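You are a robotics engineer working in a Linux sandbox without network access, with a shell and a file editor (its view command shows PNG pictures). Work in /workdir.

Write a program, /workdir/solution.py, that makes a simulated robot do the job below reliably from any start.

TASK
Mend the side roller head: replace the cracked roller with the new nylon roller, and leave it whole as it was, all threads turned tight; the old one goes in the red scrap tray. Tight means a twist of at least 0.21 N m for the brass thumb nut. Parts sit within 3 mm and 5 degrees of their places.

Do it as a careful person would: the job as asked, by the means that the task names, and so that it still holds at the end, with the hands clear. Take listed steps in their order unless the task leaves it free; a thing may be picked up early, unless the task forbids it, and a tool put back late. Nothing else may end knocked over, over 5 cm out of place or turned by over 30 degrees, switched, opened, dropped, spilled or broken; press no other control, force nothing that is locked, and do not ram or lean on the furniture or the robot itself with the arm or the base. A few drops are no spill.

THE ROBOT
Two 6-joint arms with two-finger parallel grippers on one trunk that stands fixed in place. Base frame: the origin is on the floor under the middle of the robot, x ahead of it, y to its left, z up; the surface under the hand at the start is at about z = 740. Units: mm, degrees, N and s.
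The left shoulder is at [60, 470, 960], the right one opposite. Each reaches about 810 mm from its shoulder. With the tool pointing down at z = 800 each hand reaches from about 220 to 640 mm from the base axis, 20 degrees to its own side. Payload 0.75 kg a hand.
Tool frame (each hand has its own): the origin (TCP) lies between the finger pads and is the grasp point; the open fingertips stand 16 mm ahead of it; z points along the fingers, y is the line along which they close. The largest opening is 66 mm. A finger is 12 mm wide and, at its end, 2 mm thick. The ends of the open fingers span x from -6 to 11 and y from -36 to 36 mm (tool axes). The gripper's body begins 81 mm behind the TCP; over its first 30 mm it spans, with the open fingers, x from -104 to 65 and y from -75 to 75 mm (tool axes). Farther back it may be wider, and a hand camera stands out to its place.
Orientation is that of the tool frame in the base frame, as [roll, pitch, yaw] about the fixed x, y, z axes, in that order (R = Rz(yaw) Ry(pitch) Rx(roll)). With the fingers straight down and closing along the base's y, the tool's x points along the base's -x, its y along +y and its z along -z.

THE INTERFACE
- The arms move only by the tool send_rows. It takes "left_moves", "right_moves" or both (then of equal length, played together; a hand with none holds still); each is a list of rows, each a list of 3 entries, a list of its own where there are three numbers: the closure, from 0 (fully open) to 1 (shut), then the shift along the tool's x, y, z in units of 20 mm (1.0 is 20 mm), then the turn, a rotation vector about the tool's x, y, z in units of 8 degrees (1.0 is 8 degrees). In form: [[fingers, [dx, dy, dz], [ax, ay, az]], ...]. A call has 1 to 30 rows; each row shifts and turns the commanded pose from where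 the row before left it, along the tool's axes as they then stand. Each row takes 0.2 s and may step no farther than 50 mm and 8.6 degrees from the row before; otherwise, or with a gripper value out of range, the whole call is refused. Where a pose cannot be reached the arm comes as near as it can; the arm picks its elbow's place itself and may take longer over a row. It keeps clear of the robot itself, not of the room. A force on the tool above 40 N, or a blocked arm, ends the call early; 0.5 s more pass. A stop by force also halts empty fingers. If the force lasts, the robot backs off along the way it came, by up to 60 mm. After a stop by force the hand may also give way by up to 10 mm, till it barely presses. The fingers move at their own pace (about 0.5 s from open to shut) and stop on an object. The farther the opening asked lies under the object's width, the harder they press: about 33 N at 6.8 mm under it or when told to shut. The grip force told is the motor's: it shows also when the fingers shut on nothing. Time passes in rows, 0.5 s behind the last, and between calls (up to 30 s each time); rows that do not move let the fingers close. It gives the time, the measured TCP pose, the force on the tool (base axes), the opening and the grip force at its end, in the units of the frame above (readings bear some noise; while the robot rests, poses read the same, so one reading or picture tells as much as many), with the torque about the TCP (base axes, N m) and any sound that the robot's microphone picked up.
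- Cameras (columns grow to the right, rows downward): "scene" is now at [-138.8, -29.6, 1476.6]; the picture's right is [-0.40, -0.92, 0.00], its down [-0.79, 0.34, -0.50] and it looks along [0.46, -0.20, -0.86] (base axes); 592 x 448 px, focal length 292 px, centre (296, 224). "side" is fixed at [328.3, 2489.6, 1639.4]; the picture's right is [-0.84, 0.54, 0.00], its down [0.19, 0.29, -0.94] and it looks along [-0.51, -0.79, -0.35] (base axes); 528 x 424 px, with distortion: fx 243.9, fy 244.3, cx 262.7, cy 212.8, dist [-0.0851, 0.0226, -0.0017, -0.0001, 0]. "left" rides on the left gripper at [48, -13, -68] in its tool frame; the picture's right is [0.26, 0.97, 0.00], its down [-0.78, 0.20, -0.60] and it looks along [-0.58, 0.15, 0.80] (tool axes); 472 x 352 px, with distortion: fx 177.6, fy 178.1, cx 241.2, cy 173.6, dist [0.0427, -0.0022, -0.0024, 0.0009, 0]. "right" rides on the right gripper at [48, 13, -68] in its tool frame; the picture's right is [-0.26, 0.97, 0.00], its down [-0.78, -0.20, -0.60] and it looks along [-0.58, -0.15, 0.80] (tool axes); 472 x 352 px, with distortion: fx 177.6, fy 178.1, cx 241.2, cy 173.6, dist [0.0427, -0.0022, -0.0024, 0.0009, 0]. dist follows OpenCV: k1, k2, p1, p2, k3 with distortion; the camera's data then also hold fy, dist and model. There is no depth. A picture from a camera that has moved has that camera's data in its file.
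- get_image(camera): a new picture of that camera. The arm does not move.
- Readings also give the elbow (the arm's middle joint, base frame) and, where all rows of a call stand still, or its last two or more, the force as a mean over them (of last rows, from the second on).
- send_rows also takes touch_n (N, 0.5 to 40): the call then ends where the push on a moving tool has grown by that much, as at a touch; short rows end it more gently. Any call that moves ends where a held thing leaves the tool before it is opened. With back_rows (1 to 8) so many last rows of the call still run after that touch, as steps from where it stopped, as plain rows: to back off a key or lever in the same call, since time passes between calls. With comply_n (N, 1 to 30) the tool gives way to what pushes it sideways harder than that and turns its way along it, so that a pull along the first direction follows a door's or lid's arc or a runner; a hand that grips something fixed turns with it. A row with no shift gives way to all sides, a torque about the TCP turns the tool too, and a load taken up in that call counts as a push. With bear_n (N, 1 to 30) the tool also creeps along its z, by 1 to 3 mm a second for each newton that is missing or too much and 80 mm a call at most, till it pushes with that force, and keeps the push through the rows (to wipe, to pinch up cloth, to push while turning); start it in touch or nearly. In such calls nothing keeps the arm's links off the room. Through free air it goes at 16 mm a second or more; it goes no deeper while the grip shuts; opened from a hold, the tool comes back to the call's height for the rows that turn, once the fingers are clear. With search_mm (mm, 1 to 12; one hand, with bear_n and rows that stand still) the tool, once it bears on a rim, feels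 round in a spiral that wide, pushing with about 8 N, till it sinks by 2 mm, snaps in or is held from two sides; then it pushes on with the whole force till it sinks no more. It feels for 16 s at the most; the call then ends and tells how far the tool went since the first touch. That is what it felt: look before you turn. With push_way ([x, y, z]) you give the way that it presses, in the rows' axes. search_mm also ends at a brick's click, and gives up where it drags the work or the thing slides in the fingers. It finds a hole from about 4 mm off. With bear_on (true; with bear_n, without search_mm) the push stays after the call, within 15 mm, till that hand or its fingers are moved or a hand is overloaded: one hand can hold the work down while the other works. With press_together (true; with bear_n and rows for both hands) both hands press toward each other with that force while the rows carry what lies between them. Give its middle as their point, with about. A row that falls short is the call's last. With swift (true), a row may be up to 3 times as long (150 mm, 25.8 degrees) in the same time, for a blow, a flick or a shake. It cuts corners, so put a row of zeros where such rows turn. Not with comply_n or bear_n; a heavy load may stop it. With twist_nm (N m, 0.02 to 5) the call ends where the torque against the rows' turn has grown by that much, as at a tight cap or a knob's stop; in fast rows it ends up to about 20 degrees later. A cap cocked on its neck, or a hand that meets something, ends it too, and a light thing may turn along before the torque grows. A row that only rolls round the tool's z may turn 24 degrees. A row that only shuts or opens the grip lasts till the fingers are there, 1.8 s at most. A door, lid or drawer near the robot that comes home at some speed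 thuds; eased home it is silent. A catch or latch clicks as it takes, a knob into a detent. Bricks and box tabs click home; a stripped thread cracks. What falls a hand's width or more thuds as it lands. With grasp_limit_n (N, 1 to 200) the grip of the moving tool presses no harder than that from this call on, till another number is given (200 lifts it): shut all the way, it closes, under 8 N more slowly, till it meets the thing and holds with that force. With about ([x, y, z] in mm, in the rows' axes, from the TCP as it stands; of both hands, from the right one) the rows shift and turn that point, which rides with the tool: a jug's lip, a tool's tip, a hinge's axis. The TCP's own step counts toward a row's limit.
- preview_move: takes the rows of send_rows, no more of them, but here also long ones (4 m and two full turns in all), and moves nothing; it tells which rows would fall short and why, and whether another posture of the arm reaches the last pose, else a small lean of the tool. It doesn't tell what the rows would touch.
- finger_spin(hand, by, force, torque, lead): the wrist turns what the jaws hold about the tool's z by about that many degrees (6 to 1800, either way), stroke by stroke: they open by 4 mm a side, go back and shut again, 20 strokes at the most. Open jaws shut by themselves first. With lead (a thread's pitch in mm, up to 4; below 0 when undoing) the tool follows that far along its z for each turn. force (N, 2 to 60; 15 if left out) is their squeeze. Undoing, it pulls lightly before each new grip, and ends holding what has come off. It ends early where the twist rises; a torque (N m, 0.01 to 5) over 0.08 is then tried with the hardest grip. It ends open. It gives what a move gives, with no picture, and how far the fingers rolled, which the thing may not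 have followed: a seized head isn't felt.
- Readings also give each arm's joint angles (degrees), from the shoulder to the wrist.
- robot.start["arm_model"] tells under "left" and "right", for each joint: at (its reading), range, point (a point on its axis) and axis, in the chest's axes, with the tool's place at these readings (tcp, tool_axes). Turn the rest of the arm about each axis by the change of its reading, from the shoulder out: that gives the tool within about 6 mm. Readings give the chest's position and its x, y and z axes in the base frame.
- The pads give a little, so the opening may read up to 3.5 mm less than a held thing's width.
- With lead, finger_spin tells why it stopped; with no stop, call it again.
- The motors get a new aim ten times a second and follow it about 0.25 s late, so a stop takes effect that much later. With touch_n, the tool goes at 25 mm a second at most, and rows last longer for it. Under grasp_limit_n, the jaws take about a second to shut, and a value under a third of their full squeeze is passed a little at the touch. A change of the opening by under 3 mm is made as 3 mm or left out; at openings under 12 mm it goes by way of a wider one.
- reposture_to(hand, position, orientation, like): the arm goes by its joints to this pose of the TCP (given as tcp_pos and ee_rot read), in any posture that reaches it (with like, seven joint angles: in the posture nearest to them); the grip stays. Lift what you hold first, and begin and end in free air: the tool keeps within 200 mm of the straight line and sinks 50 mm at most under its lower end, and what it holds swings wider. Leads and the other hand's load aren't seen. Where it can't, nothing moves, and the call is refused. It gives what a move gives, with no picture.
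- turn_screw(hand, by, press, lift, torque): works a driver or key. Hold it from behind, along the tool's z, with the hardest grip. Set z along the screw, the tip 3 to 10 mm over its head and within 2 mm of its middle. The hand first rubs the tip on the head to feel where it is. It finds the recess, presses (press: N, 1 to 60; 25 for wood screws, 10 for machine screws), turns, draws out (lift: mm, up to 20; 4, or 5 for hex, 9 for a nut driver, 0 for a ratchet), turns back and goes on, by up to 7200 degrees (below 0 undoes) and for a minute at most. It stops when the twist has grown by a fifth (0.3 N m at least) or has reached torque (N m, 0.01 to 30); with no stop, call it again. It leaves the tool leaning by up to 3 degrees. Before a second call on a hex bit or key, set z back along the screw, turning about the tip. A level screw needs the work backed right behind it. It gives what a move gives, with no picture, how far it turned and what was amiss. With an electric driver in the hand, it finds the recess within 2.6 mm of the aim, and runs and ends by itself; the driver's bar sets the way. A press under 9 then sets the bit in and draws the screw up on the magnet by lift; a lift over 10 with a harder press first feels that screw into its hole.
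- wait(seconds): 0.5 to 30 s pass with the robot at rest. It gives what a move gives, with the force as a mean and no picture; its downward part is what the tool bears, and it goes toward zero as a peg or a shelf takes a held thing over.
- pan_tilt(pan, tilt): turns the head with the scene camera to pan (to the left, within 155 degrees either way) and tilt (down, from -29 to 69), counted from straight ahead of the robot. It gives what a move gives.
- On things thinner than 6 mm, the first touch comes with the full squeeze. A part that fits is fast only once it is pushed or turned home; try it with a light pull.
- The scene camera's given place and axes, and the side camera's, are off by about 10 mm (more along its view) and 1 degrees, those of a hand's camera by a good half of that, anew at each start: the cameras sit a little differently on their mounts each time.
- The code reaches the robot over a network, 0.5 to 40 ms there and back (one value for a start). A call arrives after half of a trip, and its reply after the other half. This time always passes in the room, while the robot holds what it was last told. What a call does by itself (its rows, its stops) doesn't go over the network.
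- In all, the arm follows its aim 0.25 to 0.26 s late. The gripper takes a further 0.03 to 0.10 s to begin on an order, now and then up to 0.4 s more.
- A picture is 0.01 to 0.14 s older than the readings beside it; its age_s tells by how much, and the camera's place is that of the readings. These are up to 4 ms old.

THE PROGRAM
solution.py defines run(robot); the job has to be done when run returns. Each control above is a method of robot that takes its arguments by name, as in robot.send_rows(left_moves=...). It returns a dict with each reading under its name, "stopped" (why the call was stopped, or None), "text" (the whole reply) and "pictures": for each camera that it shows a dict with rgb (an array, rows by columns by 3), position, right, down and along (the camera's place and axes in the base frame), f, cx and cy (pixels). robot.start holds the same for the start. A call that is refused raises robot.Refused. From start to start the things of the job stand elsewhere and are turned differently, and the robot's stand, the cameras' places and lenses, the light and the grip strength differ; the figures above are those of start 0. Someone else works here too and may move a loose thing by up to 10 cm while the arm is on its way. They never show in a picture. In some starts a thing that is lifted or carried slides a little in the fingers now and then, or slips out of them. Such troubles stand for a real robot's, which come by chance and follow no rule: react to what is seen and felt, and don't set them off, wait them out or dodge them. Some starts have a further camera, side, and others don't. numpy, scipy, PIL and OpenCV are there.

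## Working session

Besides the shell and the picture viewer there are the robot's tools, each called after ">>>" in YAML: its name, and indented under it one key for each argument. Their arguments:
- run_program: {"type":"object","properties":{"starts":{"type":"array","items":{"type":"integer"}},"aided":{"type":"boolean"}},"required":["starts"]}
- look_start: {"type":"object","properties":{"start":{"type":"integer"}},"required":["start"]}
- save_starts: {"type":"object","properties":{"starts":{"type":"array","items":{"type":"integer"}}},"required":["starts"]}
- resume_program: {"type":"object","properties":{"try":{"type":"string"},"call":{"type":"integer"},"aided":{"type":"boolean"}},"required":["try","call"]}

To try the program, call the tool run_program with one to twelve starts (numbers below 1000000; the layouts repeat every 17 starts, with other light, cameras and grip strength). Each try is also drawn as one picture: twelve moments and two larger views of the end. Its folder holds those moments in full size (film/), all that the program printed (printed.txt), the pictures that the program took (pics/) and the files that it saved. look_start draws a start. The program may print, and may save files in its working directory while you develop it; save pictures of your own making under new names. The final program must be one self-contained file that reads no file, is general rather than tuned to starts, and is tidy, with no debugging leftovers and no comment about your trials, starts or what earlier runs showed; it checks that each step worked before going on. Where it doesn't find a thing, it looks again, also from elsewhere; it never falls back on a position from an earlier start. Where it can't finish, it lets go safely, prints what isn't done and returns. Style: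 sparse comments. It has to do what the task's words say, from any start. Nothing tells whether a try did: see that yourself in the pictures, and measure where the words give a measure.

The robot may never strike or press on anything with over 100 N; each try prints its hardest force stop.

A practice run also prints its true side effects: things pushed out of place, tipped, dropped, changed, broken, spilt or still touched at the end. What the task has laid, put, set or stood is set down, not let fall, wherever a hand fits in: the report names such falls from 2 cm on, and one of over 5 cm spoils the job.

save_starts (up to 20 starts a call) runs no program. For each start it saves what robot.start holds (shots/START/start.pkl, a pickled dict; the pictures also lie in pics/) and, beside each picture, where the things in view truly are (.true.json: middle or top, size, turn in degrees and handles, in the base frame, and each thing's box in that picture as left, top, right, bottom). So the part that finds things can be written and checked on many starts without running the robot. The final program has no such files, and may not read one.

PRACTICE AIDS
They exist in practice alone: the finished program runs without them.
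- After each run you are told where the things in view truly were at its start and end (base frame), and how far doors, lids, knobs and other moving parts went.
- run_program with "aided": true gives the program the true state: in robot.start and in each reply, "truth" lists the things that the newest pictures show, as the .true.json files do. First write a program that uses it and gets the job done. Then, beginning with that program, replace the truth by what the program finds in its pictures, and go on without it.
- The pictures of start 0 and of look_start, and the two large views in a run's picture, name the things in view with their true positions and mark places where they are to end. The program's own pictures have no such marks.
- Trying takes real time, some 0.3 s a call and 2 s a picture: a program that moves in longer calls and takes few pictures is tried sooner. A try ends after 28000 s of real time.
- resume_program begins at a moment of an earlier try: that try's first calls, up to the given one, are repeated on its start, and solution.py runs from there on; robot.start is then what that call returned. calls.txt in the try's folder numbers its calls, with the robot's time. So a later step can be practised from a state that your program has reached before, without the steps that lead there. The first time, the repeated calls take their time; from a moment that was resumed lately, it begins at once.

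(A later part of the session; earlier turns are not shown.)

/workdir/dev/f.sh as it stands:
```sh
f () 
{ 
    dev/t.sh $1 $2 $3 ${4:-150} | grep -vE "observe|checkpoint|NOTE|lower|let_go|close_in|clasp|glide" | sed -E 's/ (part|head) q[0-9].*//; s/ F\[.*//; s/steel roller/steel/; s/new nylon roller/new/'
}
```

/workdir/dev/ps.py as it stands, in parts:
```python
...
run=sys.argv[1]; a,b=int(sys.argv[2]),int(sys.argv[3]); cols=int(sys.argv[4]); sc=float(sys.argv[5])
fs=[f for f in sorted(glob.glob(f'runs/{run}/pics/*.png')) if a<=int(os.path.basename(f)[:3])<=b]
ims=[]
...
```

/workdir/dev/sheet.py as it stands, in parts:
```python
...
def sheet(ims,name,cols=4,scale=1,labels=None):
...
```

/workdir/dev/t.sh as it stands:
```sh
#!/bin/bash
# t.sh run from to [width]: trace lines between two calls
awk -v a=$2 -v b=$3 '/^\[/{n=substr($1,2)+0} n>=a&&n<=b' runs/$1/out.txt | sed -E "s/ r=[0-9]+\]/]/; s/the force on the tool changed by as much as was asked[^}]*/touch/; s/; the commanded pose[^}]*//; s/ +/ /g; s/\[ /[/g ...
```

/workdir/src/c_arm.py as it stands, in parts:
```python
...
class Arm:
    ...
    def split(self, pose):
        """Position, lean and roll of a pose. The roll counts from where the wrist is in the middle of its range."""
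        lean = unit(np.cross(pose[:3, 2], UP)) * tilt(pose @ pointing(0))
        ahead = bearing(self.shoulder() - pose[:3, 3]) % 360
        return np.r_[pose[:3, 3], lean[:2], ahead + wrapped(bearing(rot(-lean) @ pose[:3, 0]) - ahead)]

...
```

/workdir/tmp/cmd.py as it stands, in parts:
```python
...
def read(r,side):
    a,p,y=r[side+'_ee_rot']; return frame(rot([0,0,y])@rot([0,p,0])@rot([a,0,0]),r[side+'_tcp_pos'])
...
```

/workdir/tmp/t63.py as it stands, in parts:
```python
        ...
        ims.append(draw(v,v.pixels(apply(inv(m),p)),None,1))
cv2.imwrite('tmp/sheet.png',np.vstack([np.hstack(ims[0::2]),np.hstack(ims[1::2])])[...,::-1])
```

>>> resume_program:
  try: "060_start68"
  call: 199
  aided: true

```text
start 68: the program ran to its end; ended at 453 s after 31 calls; force stops 0; side effects: none; picture: runs/062_start68/film.png
truly, at the start (base frame, mm): nylon roller middle [450.0, 65.0, 784.0], turned -90.0 degrees; steel roller middle [450.0, 65.0, 818.0], turned -90.0 degrees; nylon roller middle [344.0, 52.0, 760.0], turned 110.0 degrees; steel roller middle [450.0, -20.0, 818.0], turned -90.0 degrees; nylon roller middle [450.0, -105.0, 784.0], turned -90.0 degrees; steel roller middle [450.0, -105.0, 818.0], turned -90.0 degrees; tie bar middle [450.0, -20.0, 839.0], turned -90.0 degrees; brass thumb nut middle [450.0, 65.0, 853.0], turned -90.0 degrees; brass thumb nut middle [450.0, -105.0, 853.0], turned -90.0 degrees; cracked roller middle [450.0, -20.0, 784.0], turned -90.0 degrees; former scrap top [465.0, -295.0, 744.0], turned -90.0 degrees; red scrap tray middle [465.0, -295.0, 755.0], turned -90.0 degrees; hose spigot middle [433.0, 386.0, 765.0], turned -90.0 degrees; black thumb nut middle [510.0, 386.0, 756.0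], turned 90.0 degrees
truly, at the end (base frame, mm):
```

>>> resume_program:
  try: "060_start69"
  call: 321
  aided: true

```text
start 69: the program ran to its end; ended at 748 s after 74 calls; force stops 0; side effects: none; picture: runs/063_start69/film.png
truly, at the start (base frame, mm): nylon roller middle [450.0, 15.0, 784.0], turned -90.0 degrees; steel roller middle [450.0, 15.0, 818.0], turned -90.0 degrees; nylon roller middle [576.0, 161.0, 760.0], turned 5.0 degrees; steel roller middle [450.0, -70.0, 818.0], turned -90.0 degrees; nylon roller middle [450.0, -155.0, 784.0], turned -90.0 degrees; steel roller middle [450.0, -155.0, 818.0], turned -90.0 degrees; tie bar middle [450.0, -70.0, 839.0], turned -90.0 degrees; brass thumb nut middle [450.0, 15.0, 853.0], turned -90.0 degrees; brass thumb nut middle [450.0, -155.0, 853.0], turned -90.0 degrees; cracked roller middle [450.0, -70.0, 784.0], turned -90.0 degrees; former scrap top [465.0, -345.0, 744.0], turned -90.0 degrees; red scrap tray middle [465.0, -345.0, 755.0], turned -90.0 degrees; hose spigot middle [433.0, 336.0, 765.0], turned -90.0 degrees; black thumb nut middle [510.0, 336.0, 756.0], turned 90.0 degrees; drain plug middle [443.0, 408.0, 765.0], turned -90.0 degrees; vent cap middle [573.0, 336.0, 757.0], turned 90.0 degrees
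truly, at the end (base frame, mm): nylon roller middle [450.0, 15.0, 784.0], turned -90.0 degrees; steel roller middle [450.0, 15.0, 818.0], turned -90.0 degrees; nylon roller middle [311.0, 20.0, 760.0], turned 143.0 degrees; steel roller middle [272.0, -118.0, 754.0], turned 45.0 degrees; nylon roller middle [450.0, -155.0, 784.0], turned -90.0 degrees; steel roller middle [450.0, -155.0, 818.0], turned -90.0 degrees; tie bar middle [339.0, -368.0, 746.0], turned -90.0 degrees; brass thumb nut middle [358.0, 149.0, 748.0], turned 156.0 degrees; brass thumb nut middle [340.0, -209.0, 748.0], turned -20.0 degrees; cracked roller middle [450.0, -70.0, 784.0], turned -90.0 degrees; former scrap top [465.0, -345.0, 744.0], turned -90.0 degrees; red scrap tray middle [465.0, -345.0, 755.0], turned -90.0 degrees; hose spigot middle [433.0, 336.0, 765.0], turned -90.0 degrees; drain plug middle [443.0, 408.0, 765.0], turned -90.0 degrees; black thumb nut middle [510.0, 336.0, 756.0], turned 90.0 degrees; black thumb nut middle [510.0, 408.0, 756.0], turned 90.0 degrees
```

>>> resume_program:
  try: "060_start80"
  call: 351
  aided: true

```text
start 80: the program ran to its end; ended at 1093 s after 22 calls; force stops 0; side effects: none; picture: runs/064_start80/film.png
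truly, at the start (base frame, mm): nylon roller middle [450.0, 15.0, 784.0], turned -90.0 degrees; steel roller middle [450.0, 15.0, 818.0], turned -90.0 degrees; nylon roller middle [338.0, 94.0, 760.0], turned -35.0 degrees; steel roller middle [450.0, -70.0, 818.0], turned -90.0 degrees; nylon roller middle [450.0, -155.0, 784.0], turned -90.0 degrees; steel roller middle [450.0, -155.0, 818.0], turned -90.0 degrees; tie bar middle [450.0, -70.0, 839.0], turned -90.0 degrees; brass thumb nut middle [450.0, 15.0, 853.0], turned -90.0 degrees; brass thumb nut middle [450.0, -155.0, 853.0], turned -90.0 degrees; cracked roller middle [450.0, -70.0, 784.0], turned -90.0 degrees; former scrap top [465.0, -345.0, 744.0], turned -90.0 degrees; hose spigot middle [433.0, 336.0, 765.0], turned -90.0 degrees; red scrap tray middle [465.0, -345.0, 755.0], turned -90.0 degrees
truly, at the end (base frame, mm): nylon roller middle [450.0, 15.0, 784.0], turned -90.0 degrees; steel roller middle [450.0, 15.0, 818.0], turned -90.0 degrees; nylon roller middle [338.0, 94.0, 760.0], turned -35.0 degrees; steel roller middle [250.0, 90.0, 754.0], turned 113.0 degrees; nylon roller middle [450.0, -155.0, 784.0], turned -90.0 degrees; steel roller middle [450.0, -155.0, 818.0], turned -90.0 degrees; tie bar middle [326.0, -370.0, 746.0], turned -90.0 degrees; brass thumb nut middle [340.0, 190.0, 748.0], turned 161.0 degrees; brass thumb nut middle [329.0, -185.0, 748.0], turned -160.0 degrees; cracked roller middle [450.0, -70.0, 784.0], turned -90.0 degrees; former scrap top [465.0, -345.0, 744.0], turned -90.0 degrees; red scrap tray middle [465.0, -345.0, 755.0], turned -90.0 degrees; hose spigot middle [433.0, 336.0, 765.0], turned -90.0 degrees; drain plug middle [443.0, 408.0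, 765.0], turned -90.0 degrees; black thumb nut middle [510.0, 336.0, 756.0], turned 90.0 degrees; black thumb nut middle [510.0, 408.0, 756.0], turned 90.0 degrees
```

```bash
cd /workdir && . dev/f.sh; for r in 062_start68 063_start69 064_start80; do echo == $r; f $r 0 100 190 | grep -v sightings; done
```

```text
== 062_start68
[0 t=404] resuming 060_start68 21_199 199 6
[0 t=404] FAILED TRY: resumed
[4 t=408] free_hand -> None
[6 t=410] pose_on_post R view tie bar -> None
[8 t=412] pose_on_post R view tie bar -> None
[10 t=415] spot R tie bar [-10.2 -23.1 0.] fit_any_way -> True [-85.2 -31.8 30.] tilt21 TRUE [-83. -28. 7.]t180
[10 t=415] any_grip tie bar R -> (R (-142.49 3 0)) 
[13 t=423] spot R tie bar [-85.2 -31.8 30.] fit_part -> False [-85.2 -31.8 30.] tilt21 TRUE [-83. -28. 7.]t180
[13 t=423] pick_up R tie bar (-142.49 3 0) -> False tcp[-82.6 -25.5 92.4] w47.6
[15 t=428] spot R tie bar [-85.2 -31.8 30.] fit_any_way -> True [-85.9 -22.5 0.4] tilt0 TRUE [-83. -28. 7.]t180
[15 t=428] any_grip tie bar R -> (R (37.22 -3 6)) 
[18 t=434] spot R tie bar [-85.9 -22.5 0.4] fit_part -> True [-86.1 -22.6 0.] tilt0 TRUE [-83. -28. 7.]t180
[23 t=439] pick_up R tie bar (37.22 -3 6) -> True tcp[-88.5 -22.2 44.3] w28.3 load[-88.1 -23.4 22.6] tilt[-0.5 0.4] yaw-87.86
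[29 t=449] set_down R [-110. -300. 0.] -> True tcp[-114. -299.8 64.5] w47.9
[31 t=453] spot R tie bar [-110. -299.7 -0.8] fit_any_way -> True [-109.9 -300.7 0.5] tilt0 TRUE [-110. -304. 6.]t178
[31 t=453] make_handy R tie bar -> (61.46 0 0) tcp[-107.7 -298.2 146.1] w47.9
[31 t=453] RESULT ok tie bar 31
[31 t=453] ALL DONE
== 063_start69
[0 t=614] resuming 060_start69 23_321 321 3
[0 t=614] FAILED TRY: resumed
[4 t=618] free_hand -> None
[6 t=620] spot R right thumb nut [-98.3 -99.2 0.] fit_any_way -> False [-98.3 -99.2 0.] tilt0 TRUE
[10 t=640] spot R right thumb nut [-143.7 -62.8 17.3] fit_any_way -> True [-144.2 -62.9 17.9] tilt180 TRUE
[10 t=640] any_grip right thumb nut R -> (R (-75 -3 0)) 
[13 t=646] spot R right thumb nut [-144.2 -62.9 17.9] fit_part -> True [-144.1 -61.7 17.1] tilt180 TRUE
[18 t=652] pick_up R right thumb nut (-75 -3 0) -> True tcp[-146.8 -65. 40.7] w28.1 load[-146.2 -65.1 40.2] tilt[167.8 -63.]
[24 t=664] set_down R [-140. -120. 16.] -> True tcp[-144.2 -122.2 59.8] w49.2
[26 t=667] spot R right thumb nut [-140.4 -119.6 17.4] fit_any_way -> True [-140.6 -120.2 17.4] tilt180 TRUE [-91. 219. 6.]t0 [-138. -120. 7.]t179
[26 t=667] any_grip right thumb nut R -> (R (50 -39 0)) 
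[29 t=672] spot R right thumb nut [-140.6 -120.2 17.4] fit_part -> True [-140.9 -119.7 18.6] tilt180 TRUE [-91. 219. 6.]t0 [-138. -120. 7.]t179
[34 t=678] pick_up R right thumb nut (50 -39 0) -> True tcp[-143.9 -115.8 42.9] w29.1 load[-143.4 -120.2 43.3] tilt[27.2 -176.7]
[40 t=693] set_down R [-117.9 -139.1 16.1] -> True tcp[-117.5 -135.8 64.8] w49.2
[42 t=697] spot R right thumb nut [-117.8 -136.7 15.] fit_any_way -> True [-118.4 -135. 15.7] tilt90 TRUE [-91. 219. 6.]t0 [-108. -136. 14.]t90
[42 t=697] any_grip right thumb nut R -> (R (-52.85 15 0)) 
[45 t=702] spot R right thumb nut [-118.4 -135. 15.7] fit_part -> True [-118.8 -134.3 16.7] tilt90 TRUE [-91. 219. 6.]t0 [-108. -136. 14.]t90
[50 t=707] pick_up R right thumb nut (-52.85 15 0) -> True tcp[-113.6 -138.3 51.2] w28.1 load[-121.1 -137.3 43.1] tilt[100.4 37.4]
[56 t=717] set_down R [-109.3 -128. 14.6] -> True tcp[-111. -124.3 64.8] w49.2
[58 t=721] spot R right thumb nut [-106.4 -127.8 15.7] fit_any_way -> True [-104.6 -126.9 16.7] tilt90 TRUE [-91. 219. 6.]t0 [-103. -119. 14.]t90
[58 t=721] any_grip right thumb nut R -> (R (50.85 -33 0)) 
[61 t=726] spot R right thumb nut [-104.6 -126.9 16.7] fit_part -> True [-104.5 -126.8 17.5] tilt90 TRUE [-91. 219. 6.]t0 [-103. -119. 14.]t90
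[66 t=731] pick_up R right thumb nut (50.85 -33 0) -> True tcp[-106.4 -113.5 49.1] w28.7 load[-105.3 -127.8 40.7] tilt[-37.1 -102.2]
[72 t=744] set_down R [-111.6 -139.8 1.4] -> True tcp[-119. -135.9 63.2] w49.2
[74 t=748] spot R right thumb nut [-112.6 -139.8 2.8] fit_any_way -> True [-111.9 -139.4 1.7] tilt0 TRUE [-91. 219. 6.]t0 [-109. -139. 7.]t0
[74 t=748] make_handy R right thumb nut -> (0 4 0) tcp[-123.2 -150.2 94.3] w49.2
[74 t=748] RESULT ok right thumb nut 74
[74 t=748] ALL DONE
== 064_start80
[0 t=1060] resuming 060_start80 21_351 351 3
[0 t=1060] FAILED TRY: resumed
[4 t=1065] free_hand -> None
[6 t=1067] spot R tie bar [-111.4 -24.5 0.] fit_any_way -> True [-84.7 -69.8 0.9] tilt0 TRUE [-82. -68. 8.]t0
[6 t=1067] any_grip tie bar R -> (R (56.29 -33 0)) 
[9 t=1074] spot R tie bar [-84.7 -69.8 0.9] fit_part -> True [-83.9 -69.8 0.7] tilt0 TRUE [-82. -68. 8.]t0
[14 t=1079] pick_up R tie bar (56.29 -33 0) -> True tcp[-87.9 -67.2 40.3] w27.7 load[-86.9 -71.7 23.2] tilt[-0.3 -0.] yaw-75.94
[20 t=1089] set_down R [-125. -300. 0.] -> True tcp[-124.1 -294.9 61.1] w47.8
[22 t=1093] spot R tie bar [-125.6 -300.7 0.9] fit_any_way -> True [-125. -301.6 1.3] tilt0 TRUE [-121. -298. 9.]t0
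[22 t=1093] make_handy R tie bar -> (69.17 0 0) tcp[-125.7 -300.7 149.1] w47.8
[22 t=1093] RESULT ok tie bar 22
[22 t=1093] ALL DONE
```

```bash
cd /workdir && cat src/*.py > solution.py && python -m pyflakes solution.py; awk 'length>120' solution.py | wc -l; python -c "import ast;ast.parse(open('solution.py').read())"; wc -l solution.py; cp solution.py tmp/solution_065.py; rm -rf tmp/src_065; cp -r src tmp/src_065
```

```text
0
1723 solution.py
python3.13: No module named pyflakes
```

>>> run_program:
  starts: [138,139,140,141,142,143,144,145,146,147,148,149]

```text
start 138: the program ran to its end; ended at 1344 s after 680 calls; force stops 0; side effects: none; picture: runs/065_start138/film.png
truly, at the start (base frame, mm): nylon roller middle [500.0, -35.0, 784.0], turned -90.0 degrees; steel roller middle [500.0, -35.0, 818.0], turned -90.0 degrees; nylon roller middle [403.0, 45.0, 760.0], turned -115.0 degrees; steel roller middle [500.0, -120.0, 818.0], turned -90.0 degrees; nylon roller middle [500.0, -205.0, 784.0], turned -90.0 degrees; steel roller middle [500.0, -205.0, 818.0], turned -90.0 degrees; tie bar middle [500.0, -120.0, 839.0], turned -90.0 degrees; brass thumb nut middle [500.0, -35.0, 853.0], turned -90.0 degrees; brass thumb nut middle [500.0, -205.0, 853.0], turned -90.0 degrees; cracked roller middle [500.0, -120.0, 784.0], turned -90.0 degrees; former scrap top [515.0, -395.0, 744.0], turned -90.0 degrees; red scrap tray middle [515.0, -395.0, 755.0], turned -90.0 degrees; hose spigot middle [483.0, 286.0, 765.0], turned -90.0 degrees
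truly, at the end (base frame, mm): nylon roller middle [500.0, -35.0, 784.0], turned -90.0 degrees; steel roller middle [500.0, -35.0, 818.0], turned -90.0 degrees; nylon roller middle [500.0, -120.0, 784.0], turned -131.0 degrees; steel roller middle [500.0, -120.0, 818.0], turned 135.0 degrees; nylon roller middle [500.0, -205.0, 784.0], turned -90.0 degrees; steel roller middle [500.0, -205.0, 818.0], turned -90.0 degrees; tie bar middle [500.0, -121.0, 839.0], turned -90.0 degrees; brass thumb nut middle [500.0, -35.0, 853.0], turned 61.0 degrees; brass thumb nut middle [500.0, -205.0, 853.0], turned 132.0 degrees; cracked roller middle [517.0, -394.0, 764.0], turned -122.0 degrees; former scrap top [515.0, -395.0, 744.0], turned -90.0 degrees; drain plug middle [493.0, 358.0, 765.0], turned -90.0 degrees; hose spigot middle [483.0, 286.0, 765.0], turned -90.0 degrees; red scrap tray middle [515.0, -395.0, 755.0], turned -90.0 degrees; float ball middle [623.0, 358.0, 769.0], turned 90.0 degrees
The roller is replaced and the head is whole again.

start 139: the program ran to its end; ended at 731 s after 402 calls; force stops 0; side effects: none; picture: runs/065_start139/film.png
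truly, at the start (base frame, mm): nylon roller middle [450.0, 15.0, 784.0], turned -90.0 degrees; steel roller middle [450.0, 15.0, 818.0], turned -90.0 degrees; nylon roller middle [286.0, 33.0, 760.0], turned 145.0 degrees; steel roller middle [450.0, -70.0, 818.0], turned -90.0 degrees; nylon roller middle [450.0, -155.0, 784.0], turned -90.0 degrees; steel roller middle [450.0, -155.0, 818.0], turned -90.0 degrees; tie bar middle [450.0, -70.0, 839.0], turned -90.0 degrees; brass thumb nut middle [450.0, 15.0, 853.0], turned -90.0 degrees; brass thumb nut middle [450.0, -155.0, 853.0], turned -90.0 degrees; cracked roller middle [450.0, -70.0, 784.0], turned -90.0 degrees; former scrap top [465.0, -345.0, 744.0], turned -90.0 degrees; hose spigot middle [433.0, 336.0, 765.0], turned -90.0 degrees; red scrap tray middle [465.0, -345.0, 755.0], turned -90.0 degrees
truly, at the end (base frame, mm): nylon roller middle [450.0, 15.0, 784.0], turned -90.0 degrees; steel roller middle [450.0, 15.0, 818.0], turned -90.0 degrees; nylon roller middle [450.0, -70.0, 784.0], turned 124.0 degrees; steel roller middle [450.0, -70.0, 818.0], turned -116.0 degrees; nylon roller middle [450.0, -155.0, 784.0], turned -90.0 degrees; steel roller middle [450.0, -155.0, 818.0], turned -90.0 degrees; tie bar middle [451.0, -69.0, 839.0], turned -90.0 degrees; brass thumb nut middle [450.0, 15.0, 853.0], turned 170.0 degrees; brass thumb nut middle [450.0, -155.0, 853.0], turned -174.0 degrees; cracked roller middle [468.0, -344.0, 764.0], turned -119.0 degrees; former scrap top [465.0, -345.0, 744.0], turned -90.0 degrees; hose spigot middle [433.0, 336.0, 765.0], turned -90.0 degrees; red scrap tray middle [465.0, -345.0, 755.0], turned -90.0 degrees; black thumb nut middle [510.0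, 336.0, 756.0], turned 90.0 degrees; black thumb nut middle [510.0, 408.0, 756.0], turned 90.0 degrees; float ball middle [573.0, 408.0, 769.0], turned 90.0 degrees
The roller is replaced and the head is whole again.

start 140: the program ran to its end; ended at 700 s after 398 calls; force stops 0; side effects: none; picture: runs/065_start140/film.png
truly, at the start (base frame, mm): nylon roller middle [450.0, 65.0, 784.0], turned -90.0 degrees; steel roller middle [450.0, 65.0, 818.0], turned -90.0 degrees; nylon roller middle [471.0, 290.0, 760.0], turned 99.0 degrees; steel roller middle [450.0, -20.0, 818.0], turned -90.0 degrees; nylon roller middle [450.0, -105.0, 784.0], turned -90.0 degrees; steel roller middle [450.0, -105.0, 818.0], turned -90.0 degrees; tie bar middle [450.0, -20.0, 839.0], turned -90.0 degrees; brass thumb nut middle [450.0, 65.0, 853.0], turned -90.0 degrees; brass thumb nut middle [450.0, -105.0, 853.0], turned -90.0 degrees; cracked roller middle [450.0, -20.0, 784.0], turned -90.0 degrees; former scrap top [465.0, -295.0, 744.0], turned -90.0 degrees; hose spigot middle [433.0, 386.0, 765.0], turned -90.0 degrees; red scrap tray middle [465.0, -295.0, 755.0], turned -90.0 degrees; black thumb nut middle [510.0, 386.0, 756.0], turned 90.0 degrees; drain plug middle [443.0, 458.0, 765.0], turned -90.0 degrees
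truly, at the end (base frame, mm): nylon roller middle [450.0, 65.0, 784.0], turned -90.0 degrees; steel roller middle [450.0, 65.0, 818.0], turned -90.0 degrees; nylon roller middle [450.0, -20.0, 784.0], turned 47.0 degrees; steel roller middle [450.0, -20.0, 818.0], turned -114.0 degrees; nylon roller middle [450.0, -105.0, 784.0], turned -90.0 degrees; steel roller middle [450.0, -105.0, 818.0], turned -90.0 degrees; tie bar middle [450.0, -19.0, 839.0], turned -90.0 degrees; brass thumb nut middle [450.0, 65.0, 853.0], turned 126.0 degrees; brass thumb nut middle [450.0, -105.0, 853.0], turned 138.0 degrees; cracked roller middle [467.0, -295.0, 764.0], turned -115.0 degrees; former scrap top [465.0, -295.0, 744.0], turned -90.0 degrees; hose spigot middle [433.0, 386.0, 765.0], turned -90.0 degrees; drain plug middle [443.0, 458.0, 765.0], turned -90.0 degrees; red scrap tray middle [465.0, -295.0, 755.0], turned -90.0 degrees; black thumb nut middle [510.0, 386.0, 756.0], turned 90.0 degrees; black thumb nut middle [510.0, 458.0, 756.0], turned 90.0 degrees
The roller is replaced and the head is whole again.

start 141: the program ran to its end; ended at 900 s after 433 calls; force stops 0; side effects: none; picture: runs/065_start141/film.png
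truly, at the start (base frame, mm): nylon roller middle [450.0, -85.0, 784.0], turned -90.0 degrees; steel roller middle [450.0, -85.0, 818.0], turned -90.0 degrees; nylon roller middle [338.0, 68.0, 760.0], turned -166.0 degrees; steel roller middle [450.0, -170.0, 818.0], turned -90.0 degrees; nylon roller middle [450.0, -255.0, 784.0], turned -90.0 degrees; steel roller middle [450.0, -255.0, 818.0], turned -90.0 degrees; tie bar middle [450.0, -170.0, 839.0], turned -90.0 degrees; brass thumb nut middle [450.0, -85.0, 853.0], turned -90.0 degrees; brass thumb nut middle [450.0, -255.0, 853.0], turned -90.0 degrees; cracked roller middle [450.0, -170.0, 784.0], turned -90.0 degrees; former scrap top [465.0, -445.0, 744.0], turned -90.0 degrees; hose spigot middle [433.0, 236.0, 765.0], turned -90.0 degrees; black thumb nut middle [510.0, 236.0, 756.0], turned 90.0 degrees; red scrap tray middle [465.0, -445.0, 755.0], turned -90.0 degrees; drain plug middle [442.0, 308.0, 765.0], turned -90.0 degrees
truly, at the end (base frame, mm): nylon roller middle [450.0, -85.0, 784.0], turned -90.0 degrees; steel roller middle [450.0, -85.0, 818.0], turned -90.0 degrees; nylon roller middle [450.0, -170.0, 784.0], turned 169.0 degrees; steel roller middle [450.0, -170.0, 818.0], turned -39.0 degrees; nylon roller middle [450.0, -255.0, 784.0], turned -90.0 degrees; steel roller middle [450.0, -255.0, 818.0], turned -90.0 degrees; tie bar middle [449.0, -171.0, 839.0], turned -90.0 degrees; brass thumb nut middle [450.0, -85.0, 853.0], turned 163.0 degrees; brass thumb nut middle [450.0, -255.0, 853.0], turned 158.0 degrees; cracked roller middle [465.0, -445.0, 764.0], turned -130.0 degrees; former scrap top [465.0, -445.0, 744.0], turned -90.0 degrees; drain plug middle [442.0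, 308.0, 765.0], turned -90.0 degrees; hose spigot middle [433.0, 236.0, 765.0], turned -90.0 degrees; red scrap tray middle [465.0, -445.0, 755.0], turned -90.0 degrees; black thumb nut middle [510.0, 308.0, 756.0], turned 90.0 degrees; black thumb nut middle [510.0, 236.0, 756.0], turned 90.0 degrees
The roller is replaced and the head is whole again.

start 142: the program ran to its end; ended at 794 s after 412 calls; force stops 0; side effects: none; picture: runs/065_start142/film.png
truly, at the start (base frame, mm): nylon roller middle [450.0, 15.0, 784.0], turned -90.0 degrees; steel roller middle [450.0, 15.0, 818.0], turned -90.0 degrees; nylon roller middle [617.0, 103.0, 760.0], turned 130.0 degrees; steel roller middle [450.0, -70.0, 818.0], turned -90.0 degrees; nylon roller middle [450.0, -155.0, 784.0], turned -90.0 degrees; steel roller middle [450.0, -155.0, 818.0], turned -90.0 degrees; tie bar middle [450.0, -70.0, 839.0], turned -90.0 degrees; brass thumb nut middle [450.0, 15.0, 853.0], turned -90.0 degrees; brass thumb nut middle [450.0, -155.0, 853.0], turned -90.0 degrees; cracked roller middle [450.0, -70.0, 784.0], turned -90.0 degrees; former scrap top [465.0, -345.0, 744.0], turned -90.0 degrees; hose spigot middle [433.0, 336.0, 765.0], turned -90.0 degrees; red scrap tray middle [465.0, -345.0, 755.0], turned -90.0 degrees
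truly, at the end (base frame, mm): nylon roller middle [450.0, 15.0, 784.0], turned -90.0 degrees; steel roller middle [450.0, 15.0, 818.0], turned -90.0 degrees; nylon roller middle [450.0, -70.0, 784.0], turned 34.0 degrees; steel roller middle [450.0, -70.0, 818.0], turned -62.0 degrees; nylon roller middle [450.0, -155.0, 784.0], turned -90.0 degrees; steel roller middle [450.0, -155.0, 818.0], turned -90.0 degrees; tie bar middle [450.0, -70.0, 839.0], turned -90.0 degrees; brass thumb nut middle [450.0, 15.0, 853.0], turned -172.0 degrees; brass thumb nut middle [450.0, -155.0, 853.0], turned -174.0 degrees; cracked roller middle [467.0, -347.0, 764.0], turned -119.0 degrees; former scrap top [465.0, -345.0, 744.0], turned -90.0 degrees; hose spigot middle [433.0, 336.0, 765.0], turned -90.0 degrees; red scrap tray middle [465.0, -345.0, 755.0], turned -90.0 degrees
The roller is replaced and the head is whole again.

start 143: the program ran to its end; ended at 955 s after 478 calls; force stops 0; side effects: none; picture: runs/065_start143/film.png
truly, at the start (base frame, mm): nylon roller middle [500.0, 15.0, 784.0], turned -90.0 degrees; steel roller middle [500.0, 15.0, 818.0], turned -90.0 degrees; nylon roller middle [378.0, 53.0, 760.0], turned 25.0 degrees; steel roller middle [500.0, -70.0, 818.0], turned -90.0 degrees; nylon roller middle [500.0, -155.0, 784.0], turned -90.0 degrees; steel roller middle [500.0, -155.0, 818.0], turned -90.0 degrees; tie bar middle [500.0, -70.0, 839.0], turned -90.0 degrees; brass thumb nut middle [500.0, 15.0, 853.0], turned -90.0 degrees; brass thumb nut middle [500.0, -155.0, 853.0], turned -90.0 degrees; cracked roller middle [500.0, -70.0, 784.0], turned -90.0 degrees; former scrap top [515.0, -345.0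, 744.0], turned -90.0 degrees
truly, at the end (base frame, mm): nylon roller middle [500.0, 15.0, 784.0], turned -90.0 degrees; steel roller middle [500.0, 15.0, 818.0], turned -90.0 degrees; nylon roller middle [500.0, -70.0, 784.0], turned 8.0 degrees; steel roller middle [500.0, -70.0, 818.0], turned -94.0 degrees; nylon roller middle [500.0, -155.0, 784.0], turned -90.0 degrees; steel roller middle [500.0, -155.0, 818.0], turned -90.0 degrees; tie bar middle [499.0, -70.0, 839.0], turned -90.0 degrees; brass thumb nut middle [500.0, 15.0, 853.0], turned 3.0 degrees; brass thumb nut middle [500.0, -155.0, 853.0], turned -149.0 degrees; cracked roller middle [517.0, -342.0, 764.0], turned -117.0 degrees; former scrap top [515.0, -345.0, 744.0], turned -90.0 degrees; hose spigot middle [483.0, 336.0, 765.0], turned -90.0 degrees; drain plug middle [492.0, 408.0, 765.0], turned -90.0 degrees; red scrap tray middle [515.0, -345.0, 755.0], turned -90.0 degrees
The roller is replaced and the head is whole again.

start 144: the program ran to its end; ended at 673 s after 377 calls; force stops 0; side effects: none; picture: runs/065_start144/film.png
truly, at the start (base frame, mm): nylon roller middle [450.0, 65.0, 784.0], turned -90.0 degrees; steel roller middle [450.0, 65.0, 818.0], turned -90.0 degrees; nylon roller middle [304.0, -39.0, 760.0], turned 97.0 degrees; steel roller middle [450.0, -20.0, 818.0], turned -90.0 degrees; nylon roller middle [450.0, -105.0, 784.0], turned -90.0 degrees; steel roller middle [450.0, -105.0, 818.0], turned -90.0 degrees; tie bar middle [450.0, -20.0, 839.0], turned -90.0 degrees; brass thumb nut middle [450.0, 65.0, 853.0], turned -90.0 degrees; brass thumb nut middle [450.0, -105.0, 853.0], turned -90.0 degrees; cracked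 roller middle [450.0, -20.0, 784.0], turned -90.0 degrees; former scrap top [465.0, -295.0, 744.0], turned -90.0 degrees; red scrap tray middle [465.0, -295.0, 755.0], turned -90.0 degrees; hose spigot middle [433.0, 386.0, 765.0], turned -90.0 degrees
truly, at the end (base frame, mm): nylon roller middle [450.0, 65.0, 784.0], turned -90.0 degrees; steel roller middle [450.0, 65.0, 818.0], turned -90.0 degrees; nylon roller middle [450.0, -20.0, 784.0], turned 87.0 degrees; steel roller middle [450.0, -20.0, 818.0], turned -87.0 degrees; nylon roller middle [450.0, -105.0, 784.0], turned -90.0 degrees; steel roller middle [450.0, -105.0, 818.0], turned -90.0 degrees; tie bar middle [450.0, -19.0, 839.0], turned -90.0 degrees; brass thumb nut middle [450.0, 65.0, 853.0], turned 133.0 degrees; cracked roller middle [469.0, -295.0, 764.0], turned -114.0 degrees; former scrap top [465.0, -295.0, 744.0], turned -90.0 degrees; red scrap tray middle [465.0, -295.0, 755.0], turned -90.0 degrees
The roller is replaced and the head is whole again.

start 145: the program ran to its end; ended at 751 s after 413 calls; force stops 0; side effects: none; picture: runs/065_start145/film.png
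truly, at the start (base frame, mm): nylon roller middle [450.0, 65.0, 784.0], turned -90.0 degrees; steel roller middle [450.0, 65.0, 818.0], turned -90.0 degrees; nylon roller middle [483.0, 229.0, 760.0], turned -70.0 degrees; steel roller middle [450.0, -20.0, 818.0], turned -90.0 degrees; nylon roller middle [450.0, -105.0, 784.0], turned -90.0 degrees; steel roller middle [450.0, -105.0, 818.0], turned -90.0 degrees; tie bar middle [450.0, -20.0, 839.0], turned -90.0 degrees; brass thumb nut middle [450.0, 65.0, 853.0], turned -90.0 degrees; brass thumb nut middle [450.0, -105.0, 853.0], turned -90.0 degrees; cracked roller middle [450.0, -20.0, 784.0], turned -90.0 degrees; former scrap top [465.0, -295.0, 744.0], turned -90.0 degrees; red scrap tray middle [465.0, -295.0, 755.0], turned -90.0 degrees; roller leaflet middle [663.0, 23.0, 873.0], turned -86.0 degrees; hose spigot middle [433.0, 386.0, 765.0], turned -90.0 degrees; drain plug middle [443.0, 458.0, 765.0], turned -90.0 degrees
truly, at the end (base frame, mm): nylon roller middle [450.0, 65.0, 784.0], turned -90.0 degrees; steel roller middle [450.0, 65.0, 818.0], turned -90.0 degrees; nylon roller middle [450.0, -20.0, 784.0], turned -117.0 degrees; steel roller middle [450.0, -20.0, 818.0], turned -117.0 degrees; nylon roller middle [450.0, -105.0, 784.0], turned -90.0 degrees; steel roller middle [450.0, -105.0, 818.0], turned -90.0 degrees; tie bar middle [450.0, -20.0, 839.0], turned -90.0 degrees; brass thumb nut middle [450.0, 65.0, 853.0], turned 133.0 degrees; brass thumb nut middle [450.0, -105.0, 853.0], turned 141.0 degrees; cracked roller middle [468.0, -294.0, 764.0], turned -115.0 degrees; former scrap top [465.0, -295.0, 744.0], turned -90.0 degrees; hose spigot middle [433.0, 386.0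, 765.0], turned -90.0 degrees; drain plug middle [443.0, 458.0, 765.0], turned -90.0 degrees; red scrap tray middle [465.0, -295.0, 755.0], turned -90.0 degrees; float ball middle [573.0, 458.0, 769.0], turned 90.0 degrees
The roller is replaced and the head is whole again.

start 146: the program ran to its end; ended at 734 s after 408 calls; force stops 0; side effects: none; picture: runs/065_start146/film.png
truly, at the start (base frame, mm): nylon roller middle [450.0, 15.0, 784.0], turned -90.0 degrees; steel roller middle [450.0, 15.0, 818.0], turned -90.0 degrees; nylon roller middle [303.0, 232.0, 760.0], turned 49.0 degrees; steel roller middle [450.0, -70.0, 818.0], turned -90.0 degrees; nylon roller middle [450.0, -155.0, 784.0], turned -90.0 degrees; steel roller middle [450.0, -155.0, 818.0], turned -90.0 degrees; tie bar middle [450.0, -70.0, 839.0], turned -90.0 degrees; brass thumb nut middle [450.0, 15.0, 853.0], turned -90.0 degrees; brass thumb nut middle [450.0, -155.0, 853.0], turned -90.0 degrees; cracked roller middle [450.0, -70.0, 784.0], turned -90.0 degrees; former scrap top [465.0, -345.0, 744.0], turned -90.0 degrees; red scrap tray middle [465.0, -345.0, 755.0], turned -90.0 degrees; hose spigot middle [433.0, 336.0, 765.0], turned -90.0 degrees
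truly, at the end (base frame, mm): nylon roller middle [450.0, 15.0, 784.0], turned -90.0 degrees; steel roller middle [450.0, 15.0, 818.0], turned -90.0 degrees; nylon roller middle [450.0, -70.0, 784.0], turned 12.0 degrees; steel roller middle [450.0, -70.0, 818.0], turned -64.0 degrees; nylon roller middle [450.0, -155.0, 784.0], turned -90.0 degrees; steel roller middle [450.0, -155.0, 818.0], turned -90.0 degrees; tie bar middle [450.0, -69.0, 839.0], turned -90.0 degrees; brass thumb nut middle [450.0, 15.0, 853.0], turned 152.0 degrees; brass thumb nut middle [450.0, -155.0, 853.0], turned -179.0 degrees; cracked roller middle [466.0, -346.0, 764.0], turned -119.0 degrees; former scrap top [465.0, -345.0, 744.0], turned -90.0 degrees; hose spigot middle [433.0, 336.0, 765.0], turned -90.0 degrees; drain plug middle [443.0, 408.0, 765.0], turned -90.0 degrees; red scrap tray middle [465.0, -345.0, 755.0], turned -90.0 degrees; black thumb nut middle [510.0, 336.0, 756.0], turned 90.0 degrees; black thumb nut middle [510.0, 408.0, 756.0], turned 90.0 degrees
The roller is replaced and the head is whole again.

start 147: the program ran to its end; ended at 711 s after 388 calls; force stops 0; side effects: none; picture: runs/065_start147/film.png
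truly, at the start (base frame, mm): nylon roller middle [450.0, 65.0, 784.0], turned -90.0 degrees; steel roller middle [450.0, 65.0, 818.0], turned -90.0 degrees; nylon roller middle [350.0, 74.0, 760.0], turned 55.0 degrees; steel roller middle [450.0, -20.0, 818.0], turned -90.0 degrees; nylon roller middle [450.0, -105.0, 784.0], turned -90.0 degrees; steel roller middle [450.0, -105.0, 818.0], turned -90.0 degrees; tie bar middle [450.0, -20.0, 839.0], turned -90.0 degrees; brass thumb nut middle [450.0, 65.0, 853.0], turned -90.0 degrees; brass thumb nut middle [450.0, -105.0, 853.0], turned -90.0 degrees; cracked roller middle [450.0, -20.0, 784.0], turned -90.0 degrees; former scrap top [465.0, -295.0, 744.0], turned -90.0 degrees; red scrap tray middle [465.0, -295.0, 755.0], turned -90.0 degrees; hose spigot middle [433.0, 386.0, 765.0], turned -90.0 degrees
truly, at the end (base frame, mm): nylon roller middle [450.0, 65.0, 784.0], turned -90.0 degrees; steel roller middle [450.0, 65.0, 818.0], turned -90.0 degrees; nylon roller middle [450.0, -20.0, 784.0], turned 38.0 degrees; steel roller middle [450.0, -19.0, 818.0], turned -59.0 degrees; nylon roller middle [450.0, -105.0, 784.0], turned -90.0 degrees; steel roller middle [450.0, -105.0, 818.0], turned -90.0 degrees; tie bar middle [450.0, -21.0, 839.0], turned -90.0 degrees; brass thumb nut middle [450.0, 65.0, 853.0], turned 112.0 degrees; cracked roller middle [466.0, -293.0, 764.0], turned -115.0 degrees; former scrap top [465.0, -295.0, 744.0], turned -90.0 degrees; hose spigot middle [433.0, 386.0, 765.0], turned -90.0 degrees; drain plug middle [442.0, 458.0, 765.0], turned -90.0 degrees; red scrap tray middle [465.0, -295.0, 755.0], turned -90.0 degrees; float ball middle [573.0, 458.0, 769.0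], turned 90.0 degrees
The roller is replaced and the head is whole again.

start 148: the program ran to its end; ended at 1149 s after 281 calls; force stops 0; side effects: none; picture: runs/065_start148/film.png
truly, at the start (base frame, mm): nylon roller middle [450.0, 15.0, 784.0], turned -90.0 degrees; steel roller middle [450.0, 15.0, 818.0], turned -90.0 degrees; nylon roller middle [338.0, 94.0, 760.0], turned -35.0 degrees; steel roller middle [450.0, -70.0, 818.0], turned -90.0 degrees; nylon roller middle [450.0, -155.0, 784.0], turned -90.0 degrees; steel roller middle [450.0, -155.0, 818.0], turned -90.0 degrees; tie bar middle [450.0, -70.0, 839.0], turned -90.0 degrees; brass thumb nut middle [450.0, 15.0, 853.0], turned -90.0 degrees; brass thumb nut middle [450.0, -155.0, 853.0], turned -90.0 degrees; cracked roller middle [450.0, -70.0, 784.0], turned -90.0 degrees; former scrap top [465.0, -345.0, 744.0], turned -90.0 degrees; red scrap tray middle [465.0, -345.0, 755.0], turned -90.0 degrees; hose spigot middle [433.0, 336.0, 765.0], turned -90.0 degrees; black thumb nut middle [510.0, 336.0, 756.0], turned 90.0 degrees; roller leaflet middle [710.0, -37.0, 873.0], turned -71.0 degrees; vent cap middle [573.0, 336.0, 757.0], turned 90.0 degrees
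truly, at the end (base frame, mm): 
Stopped because the left thumb nut is not to be seen. Not done: take off the left thumb nut; take off the right thumb nut; take off the tie bar; take off the steel roller; put the cracked roller in the scrap tray; fit the new roller; refit the steel roller; refit the tie bar; refit and tighten the right thumb nut; refit and tighten the left thumb nut.

start 149: the program ran to its end; ended at 723 s after 402 calls; force stops 0; side effects: none; picture: runs/065_start149/film.png
truly, at the start (base frame, mm): nylon roller middle [450.0, 15.0, 784.0], turned -90.0 degrees; steel roller middle [450.0, 15.0, 818.0], turned -90.0 degrees; nylon roller middle [400.0, 114.0, 760.0], turned 136.0 degrees; nylon roller middle [450.0, -155.0, 784.0], turned -90.0 degrees; steel roller middle [450.0, -155.0, 818.0], turned -90.0 degrees; tie bar middle [450.0, -70.0, 839.0], turned -90.0 degrees; brass thumb nut middle [450.0, 15.0, 853.0], turned -90.0 degrees; brass thumb nut middle [450.0, -155.0, 853.0], turned -90.0 degrees; cracked roller middle [450.0, -70.0, 784.0], turned -90.0 degrees; former scrap top [465.0, -345.0, 744.0], turned -90.0 degrees; red scrap tray middle [465.0, -345.0, 755.0], turned -90.0 degrees
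truly, at the end (base frame, mm): nylon roller middle [450.0, 15.0, 784.0], turned -90.0 degrees; steel roller middle [450.0, 15.0, 818.0], turned -90.0 degrees; nylon roller middle [450.0, -70.0, 784.0], turned 105.0 degrees; steel roller middle [450.0, -70.0, 818.0], turned -38.0 degrees; nylon roller middle [450.0, -155.0, 784.0], turned -90.0 degrees; steel roller middle [450.0, -155.0, 818.0], turned -90.0 degrees; tie bar middle [451.0, -69.0, 839.0], turned -90.0 degrees; brass thumb nut middle [450.0, 15.0, 853.0], turned 117.0 degrees; cracked roller middle [467.0, -345.0, 764.0], turned -119.0 degrees; former scrap top [465.0, -345.0, 744.0], turned -90.0 degrees; red scrap tray middle [465.0, -345.0, 755.0], turned -90.0 degrees
The roller is replaced and the head is whole again.
```

```bash
cd /workdir && sed -n 25,100p runs/065_start148/calls.txt | cut -c1-150; ls runs/065_start148/pics/*.png | tr '\n' ' ' | sed 's#runs/065_start148/pics/##g' | cut -c1-1500
```

```text
25 37.0 s get_image
26 40.8 s send_rows
27 40.8 s get_image
28 59.3 s send_rows
29 59.4 s get_image
30 64.9 s send_rows
31 69.1 s send_rows
32 70.2 s send_rows
33 70.2 s get_image
34 71.4 s send_rows
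35 71.4 s get_image
36 72.2 s send_rows
37 73.2 s send_rows
38 74.1 s send_rows
39 75.0 s send_rows
40 77.3 s send_rows
41 78.4 s send_rows
42 82.1 s send_rows
43 85.8 s send_rows
44 86.7 s send_rows
45 90.5 s send_rows
46 94.3 s send_rows
47 98.4 s send_rows
48 102.1 s send_rows
49 105.9 s send_rows
50 109.6 s send_rows
51 110.5 s send_rows
52 114.3 s send_rows
53 118.2 s send_rows
54 119.1 s send_rows
55 120.0 s send_rows
56 123.7 s send_rows
57 127.4 s send_rows
58 128.4 s send_rows
59 132.2 s send_rows
60 135.9 s send_rows
61 138.3 s send_rows
62 139.6 s send_rows
63 141.7 s send_rows
64 142.8 s send_rows
65 143.9 s send_rows
66 144.8 s send_rows
67 145.9 s send_rows
68 147.8 s send_rows
69 147.8 s get_image
70 149.6 s send_rows
71 149.6 s get_image
72 152.9 s send_rows
73 152.9 s get_image
74 154.9 s send_rows
75 154.9 s get_image
76 168.7 s send_rows
77 168.7 s get_image
78 181.3 s send_rows
79 181.3 s get_image
80 185.7 s send_rows
81 186.9 s send_rows
82 186.9 s get_image
83 193.2 s send_rows
84 193.2 s get_image
85 200.2 s send_rows
86 201.1 s send_rows
87 201.1 s get_image
88 204.8 s send_rows
89 204.8 s get_image
90 217.7 s send_rows
91 217.7 s get_image
92 230.7 s send_rows
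93 230.7 s get_image
94 243.4 s send_rows
95 243.4 s get_image
96 259.7 s send_rows
97 259.8 s get_image
98 274.0 s send_rows
99 274.0 s get_image
100 278.6 s send_rows
000_left.png 000_right.png 000_scene.png 000_side.png 003_left.png 006_left.png 011_right.png 013_right.png 015_right.png 018_right.png 020_right.png 024_left.png 027_left.png 031_right.png 033_right.png 036_right.png 042_left.png 044_left.png 087_left.png 089_left.png 092_left.png 094_left.png 097_left.png 100_left.png 103_left.png 106_left.png 109_left.png 112_left.png 115_left.png 118_left.png 121_left.png 124_left.png 127_left.png 130_right.png 133_right.png 135_right.png 138_right.png 140_right.png 148_left.png 151_left.png 154_left.png 157_left.png 159_left.png 162_left.png 164_left.png 167_left.png 169_left.png 171_left.png 175_right.png 177_right.png 180_right.png 182_right.png 185_right.png 192_left.png 196_left.png 198_left.png 201_left.png 203_left.png 206_left.png 208_left.png 210_left.png 213_left.png 215_left.png 218_right.png 221_right.png 223_right.png 225_right.png 228_right.png 235_left.png 238_left.png 240_left.png 244_left.png 246_left.png 248_left.png 250_left.png 253_left.png 255_left.png 257_left.png 260_right.png 263_right.png 265_right.png 267_right.png 270_right.png 277_left.png 280_left.png 282_left.png 285_left.png 287_left.png 290_left.png 293_left.png 296_left.png 299_left.png 302_left.png 304_left.png 307_left.png 309_left.png 311_left.png 313_left.png 317_right.png 319_right.png 321_right.png 323_right.png 326_right.png 
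```

```bash
cd /workdir && cat > dev/pz.py <<'EOF'
import sys,glob,cv2,numpy as np
# pz.py cols scale run:call ...
cols=int(sys.argv[1]); sc=float(sys.argv[2]); ims=[]
for a in sys.argv[3:]:
    run,n=a.split(':'); fs=sorted(glob.glob(f'runs/{run}/pics/*.png'),key=lambda f:int(f.split('/')[-1].split('_')[0]))
    f=fs[int(n)] if n.startswith('-') else next(f for f in fs if int(f.split('/')[-1].split('_')[0])>=int(n))
    im=cv2.resize(cv2.imread(f),(int(472*sc),int(352*sc)),interpolation=cv2.INTER_AREA); cv2.putText(im,run[-3:]+' '+f.split('/')[-1][:-4],(4,16),0,.5,(0,255,255),2); ims.append(im)
while len(ims)%cols: ims.append(ims[0]*0)
cv2.imwrite('tmp/sheet.png',np.vstack([np.hstack(ims[i:i+cols]) for i in range(0,len(ims),cols)]))
EOF
python dev/pz.py 3 .9 065_start144:-1 065_start147:-1 065_start149:-1 065_start144:-6 065_start147:-6 065_start149:-6; cp tmp/sheet.png tmp/sheet_ends.png
```

```text
(no output)
```

View /workdir/tmp/sheet_ends.png

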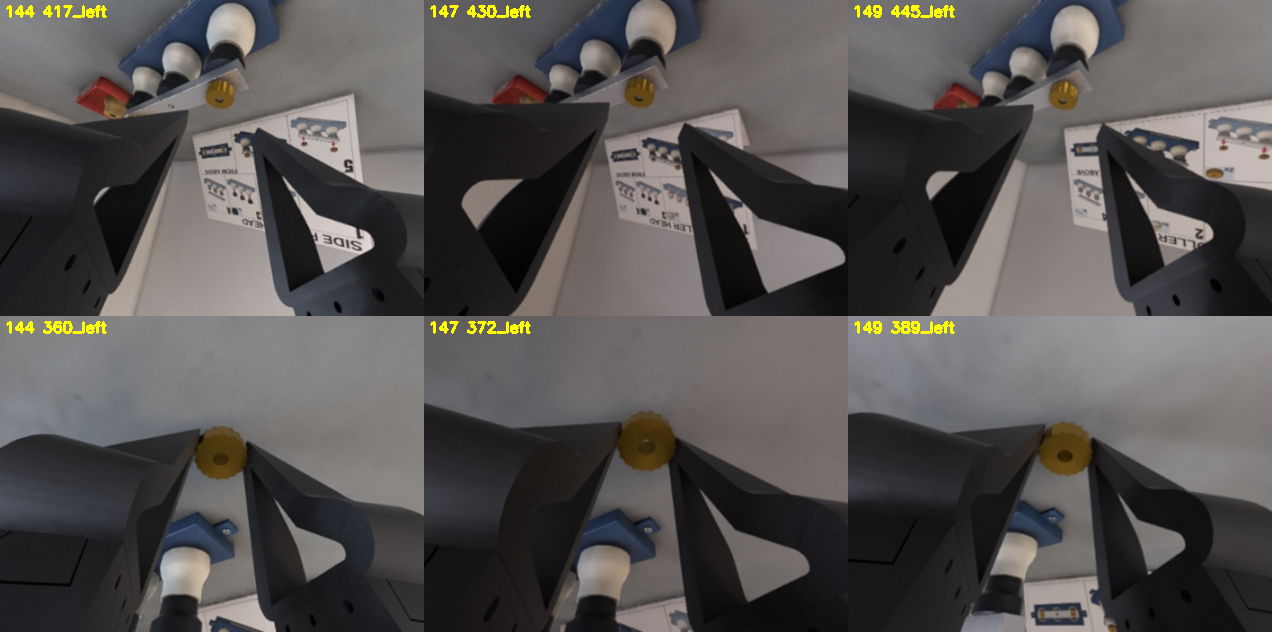

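```bash
cd /workdir && args=""; for s in 144 147 149; do n=$(ls runs/065_start$s/pics/*_right.png | sed 's#.*/##; s#_.*##' | sort -n | tail -1); args="$args 065_start$s:$((10#$n))"; done; python dev/pz.py 3 .9 $args; cp tmp/sheet.png tmp/sheet_ends.png; python dev/pz.py 4 .75 $(for n in 44 87 89 92 94 97 100 103 106 109 112 115 118 121 124 127 130 133 135 138; do echo 065_start148:$n; done)
```

```text
(no output)
```

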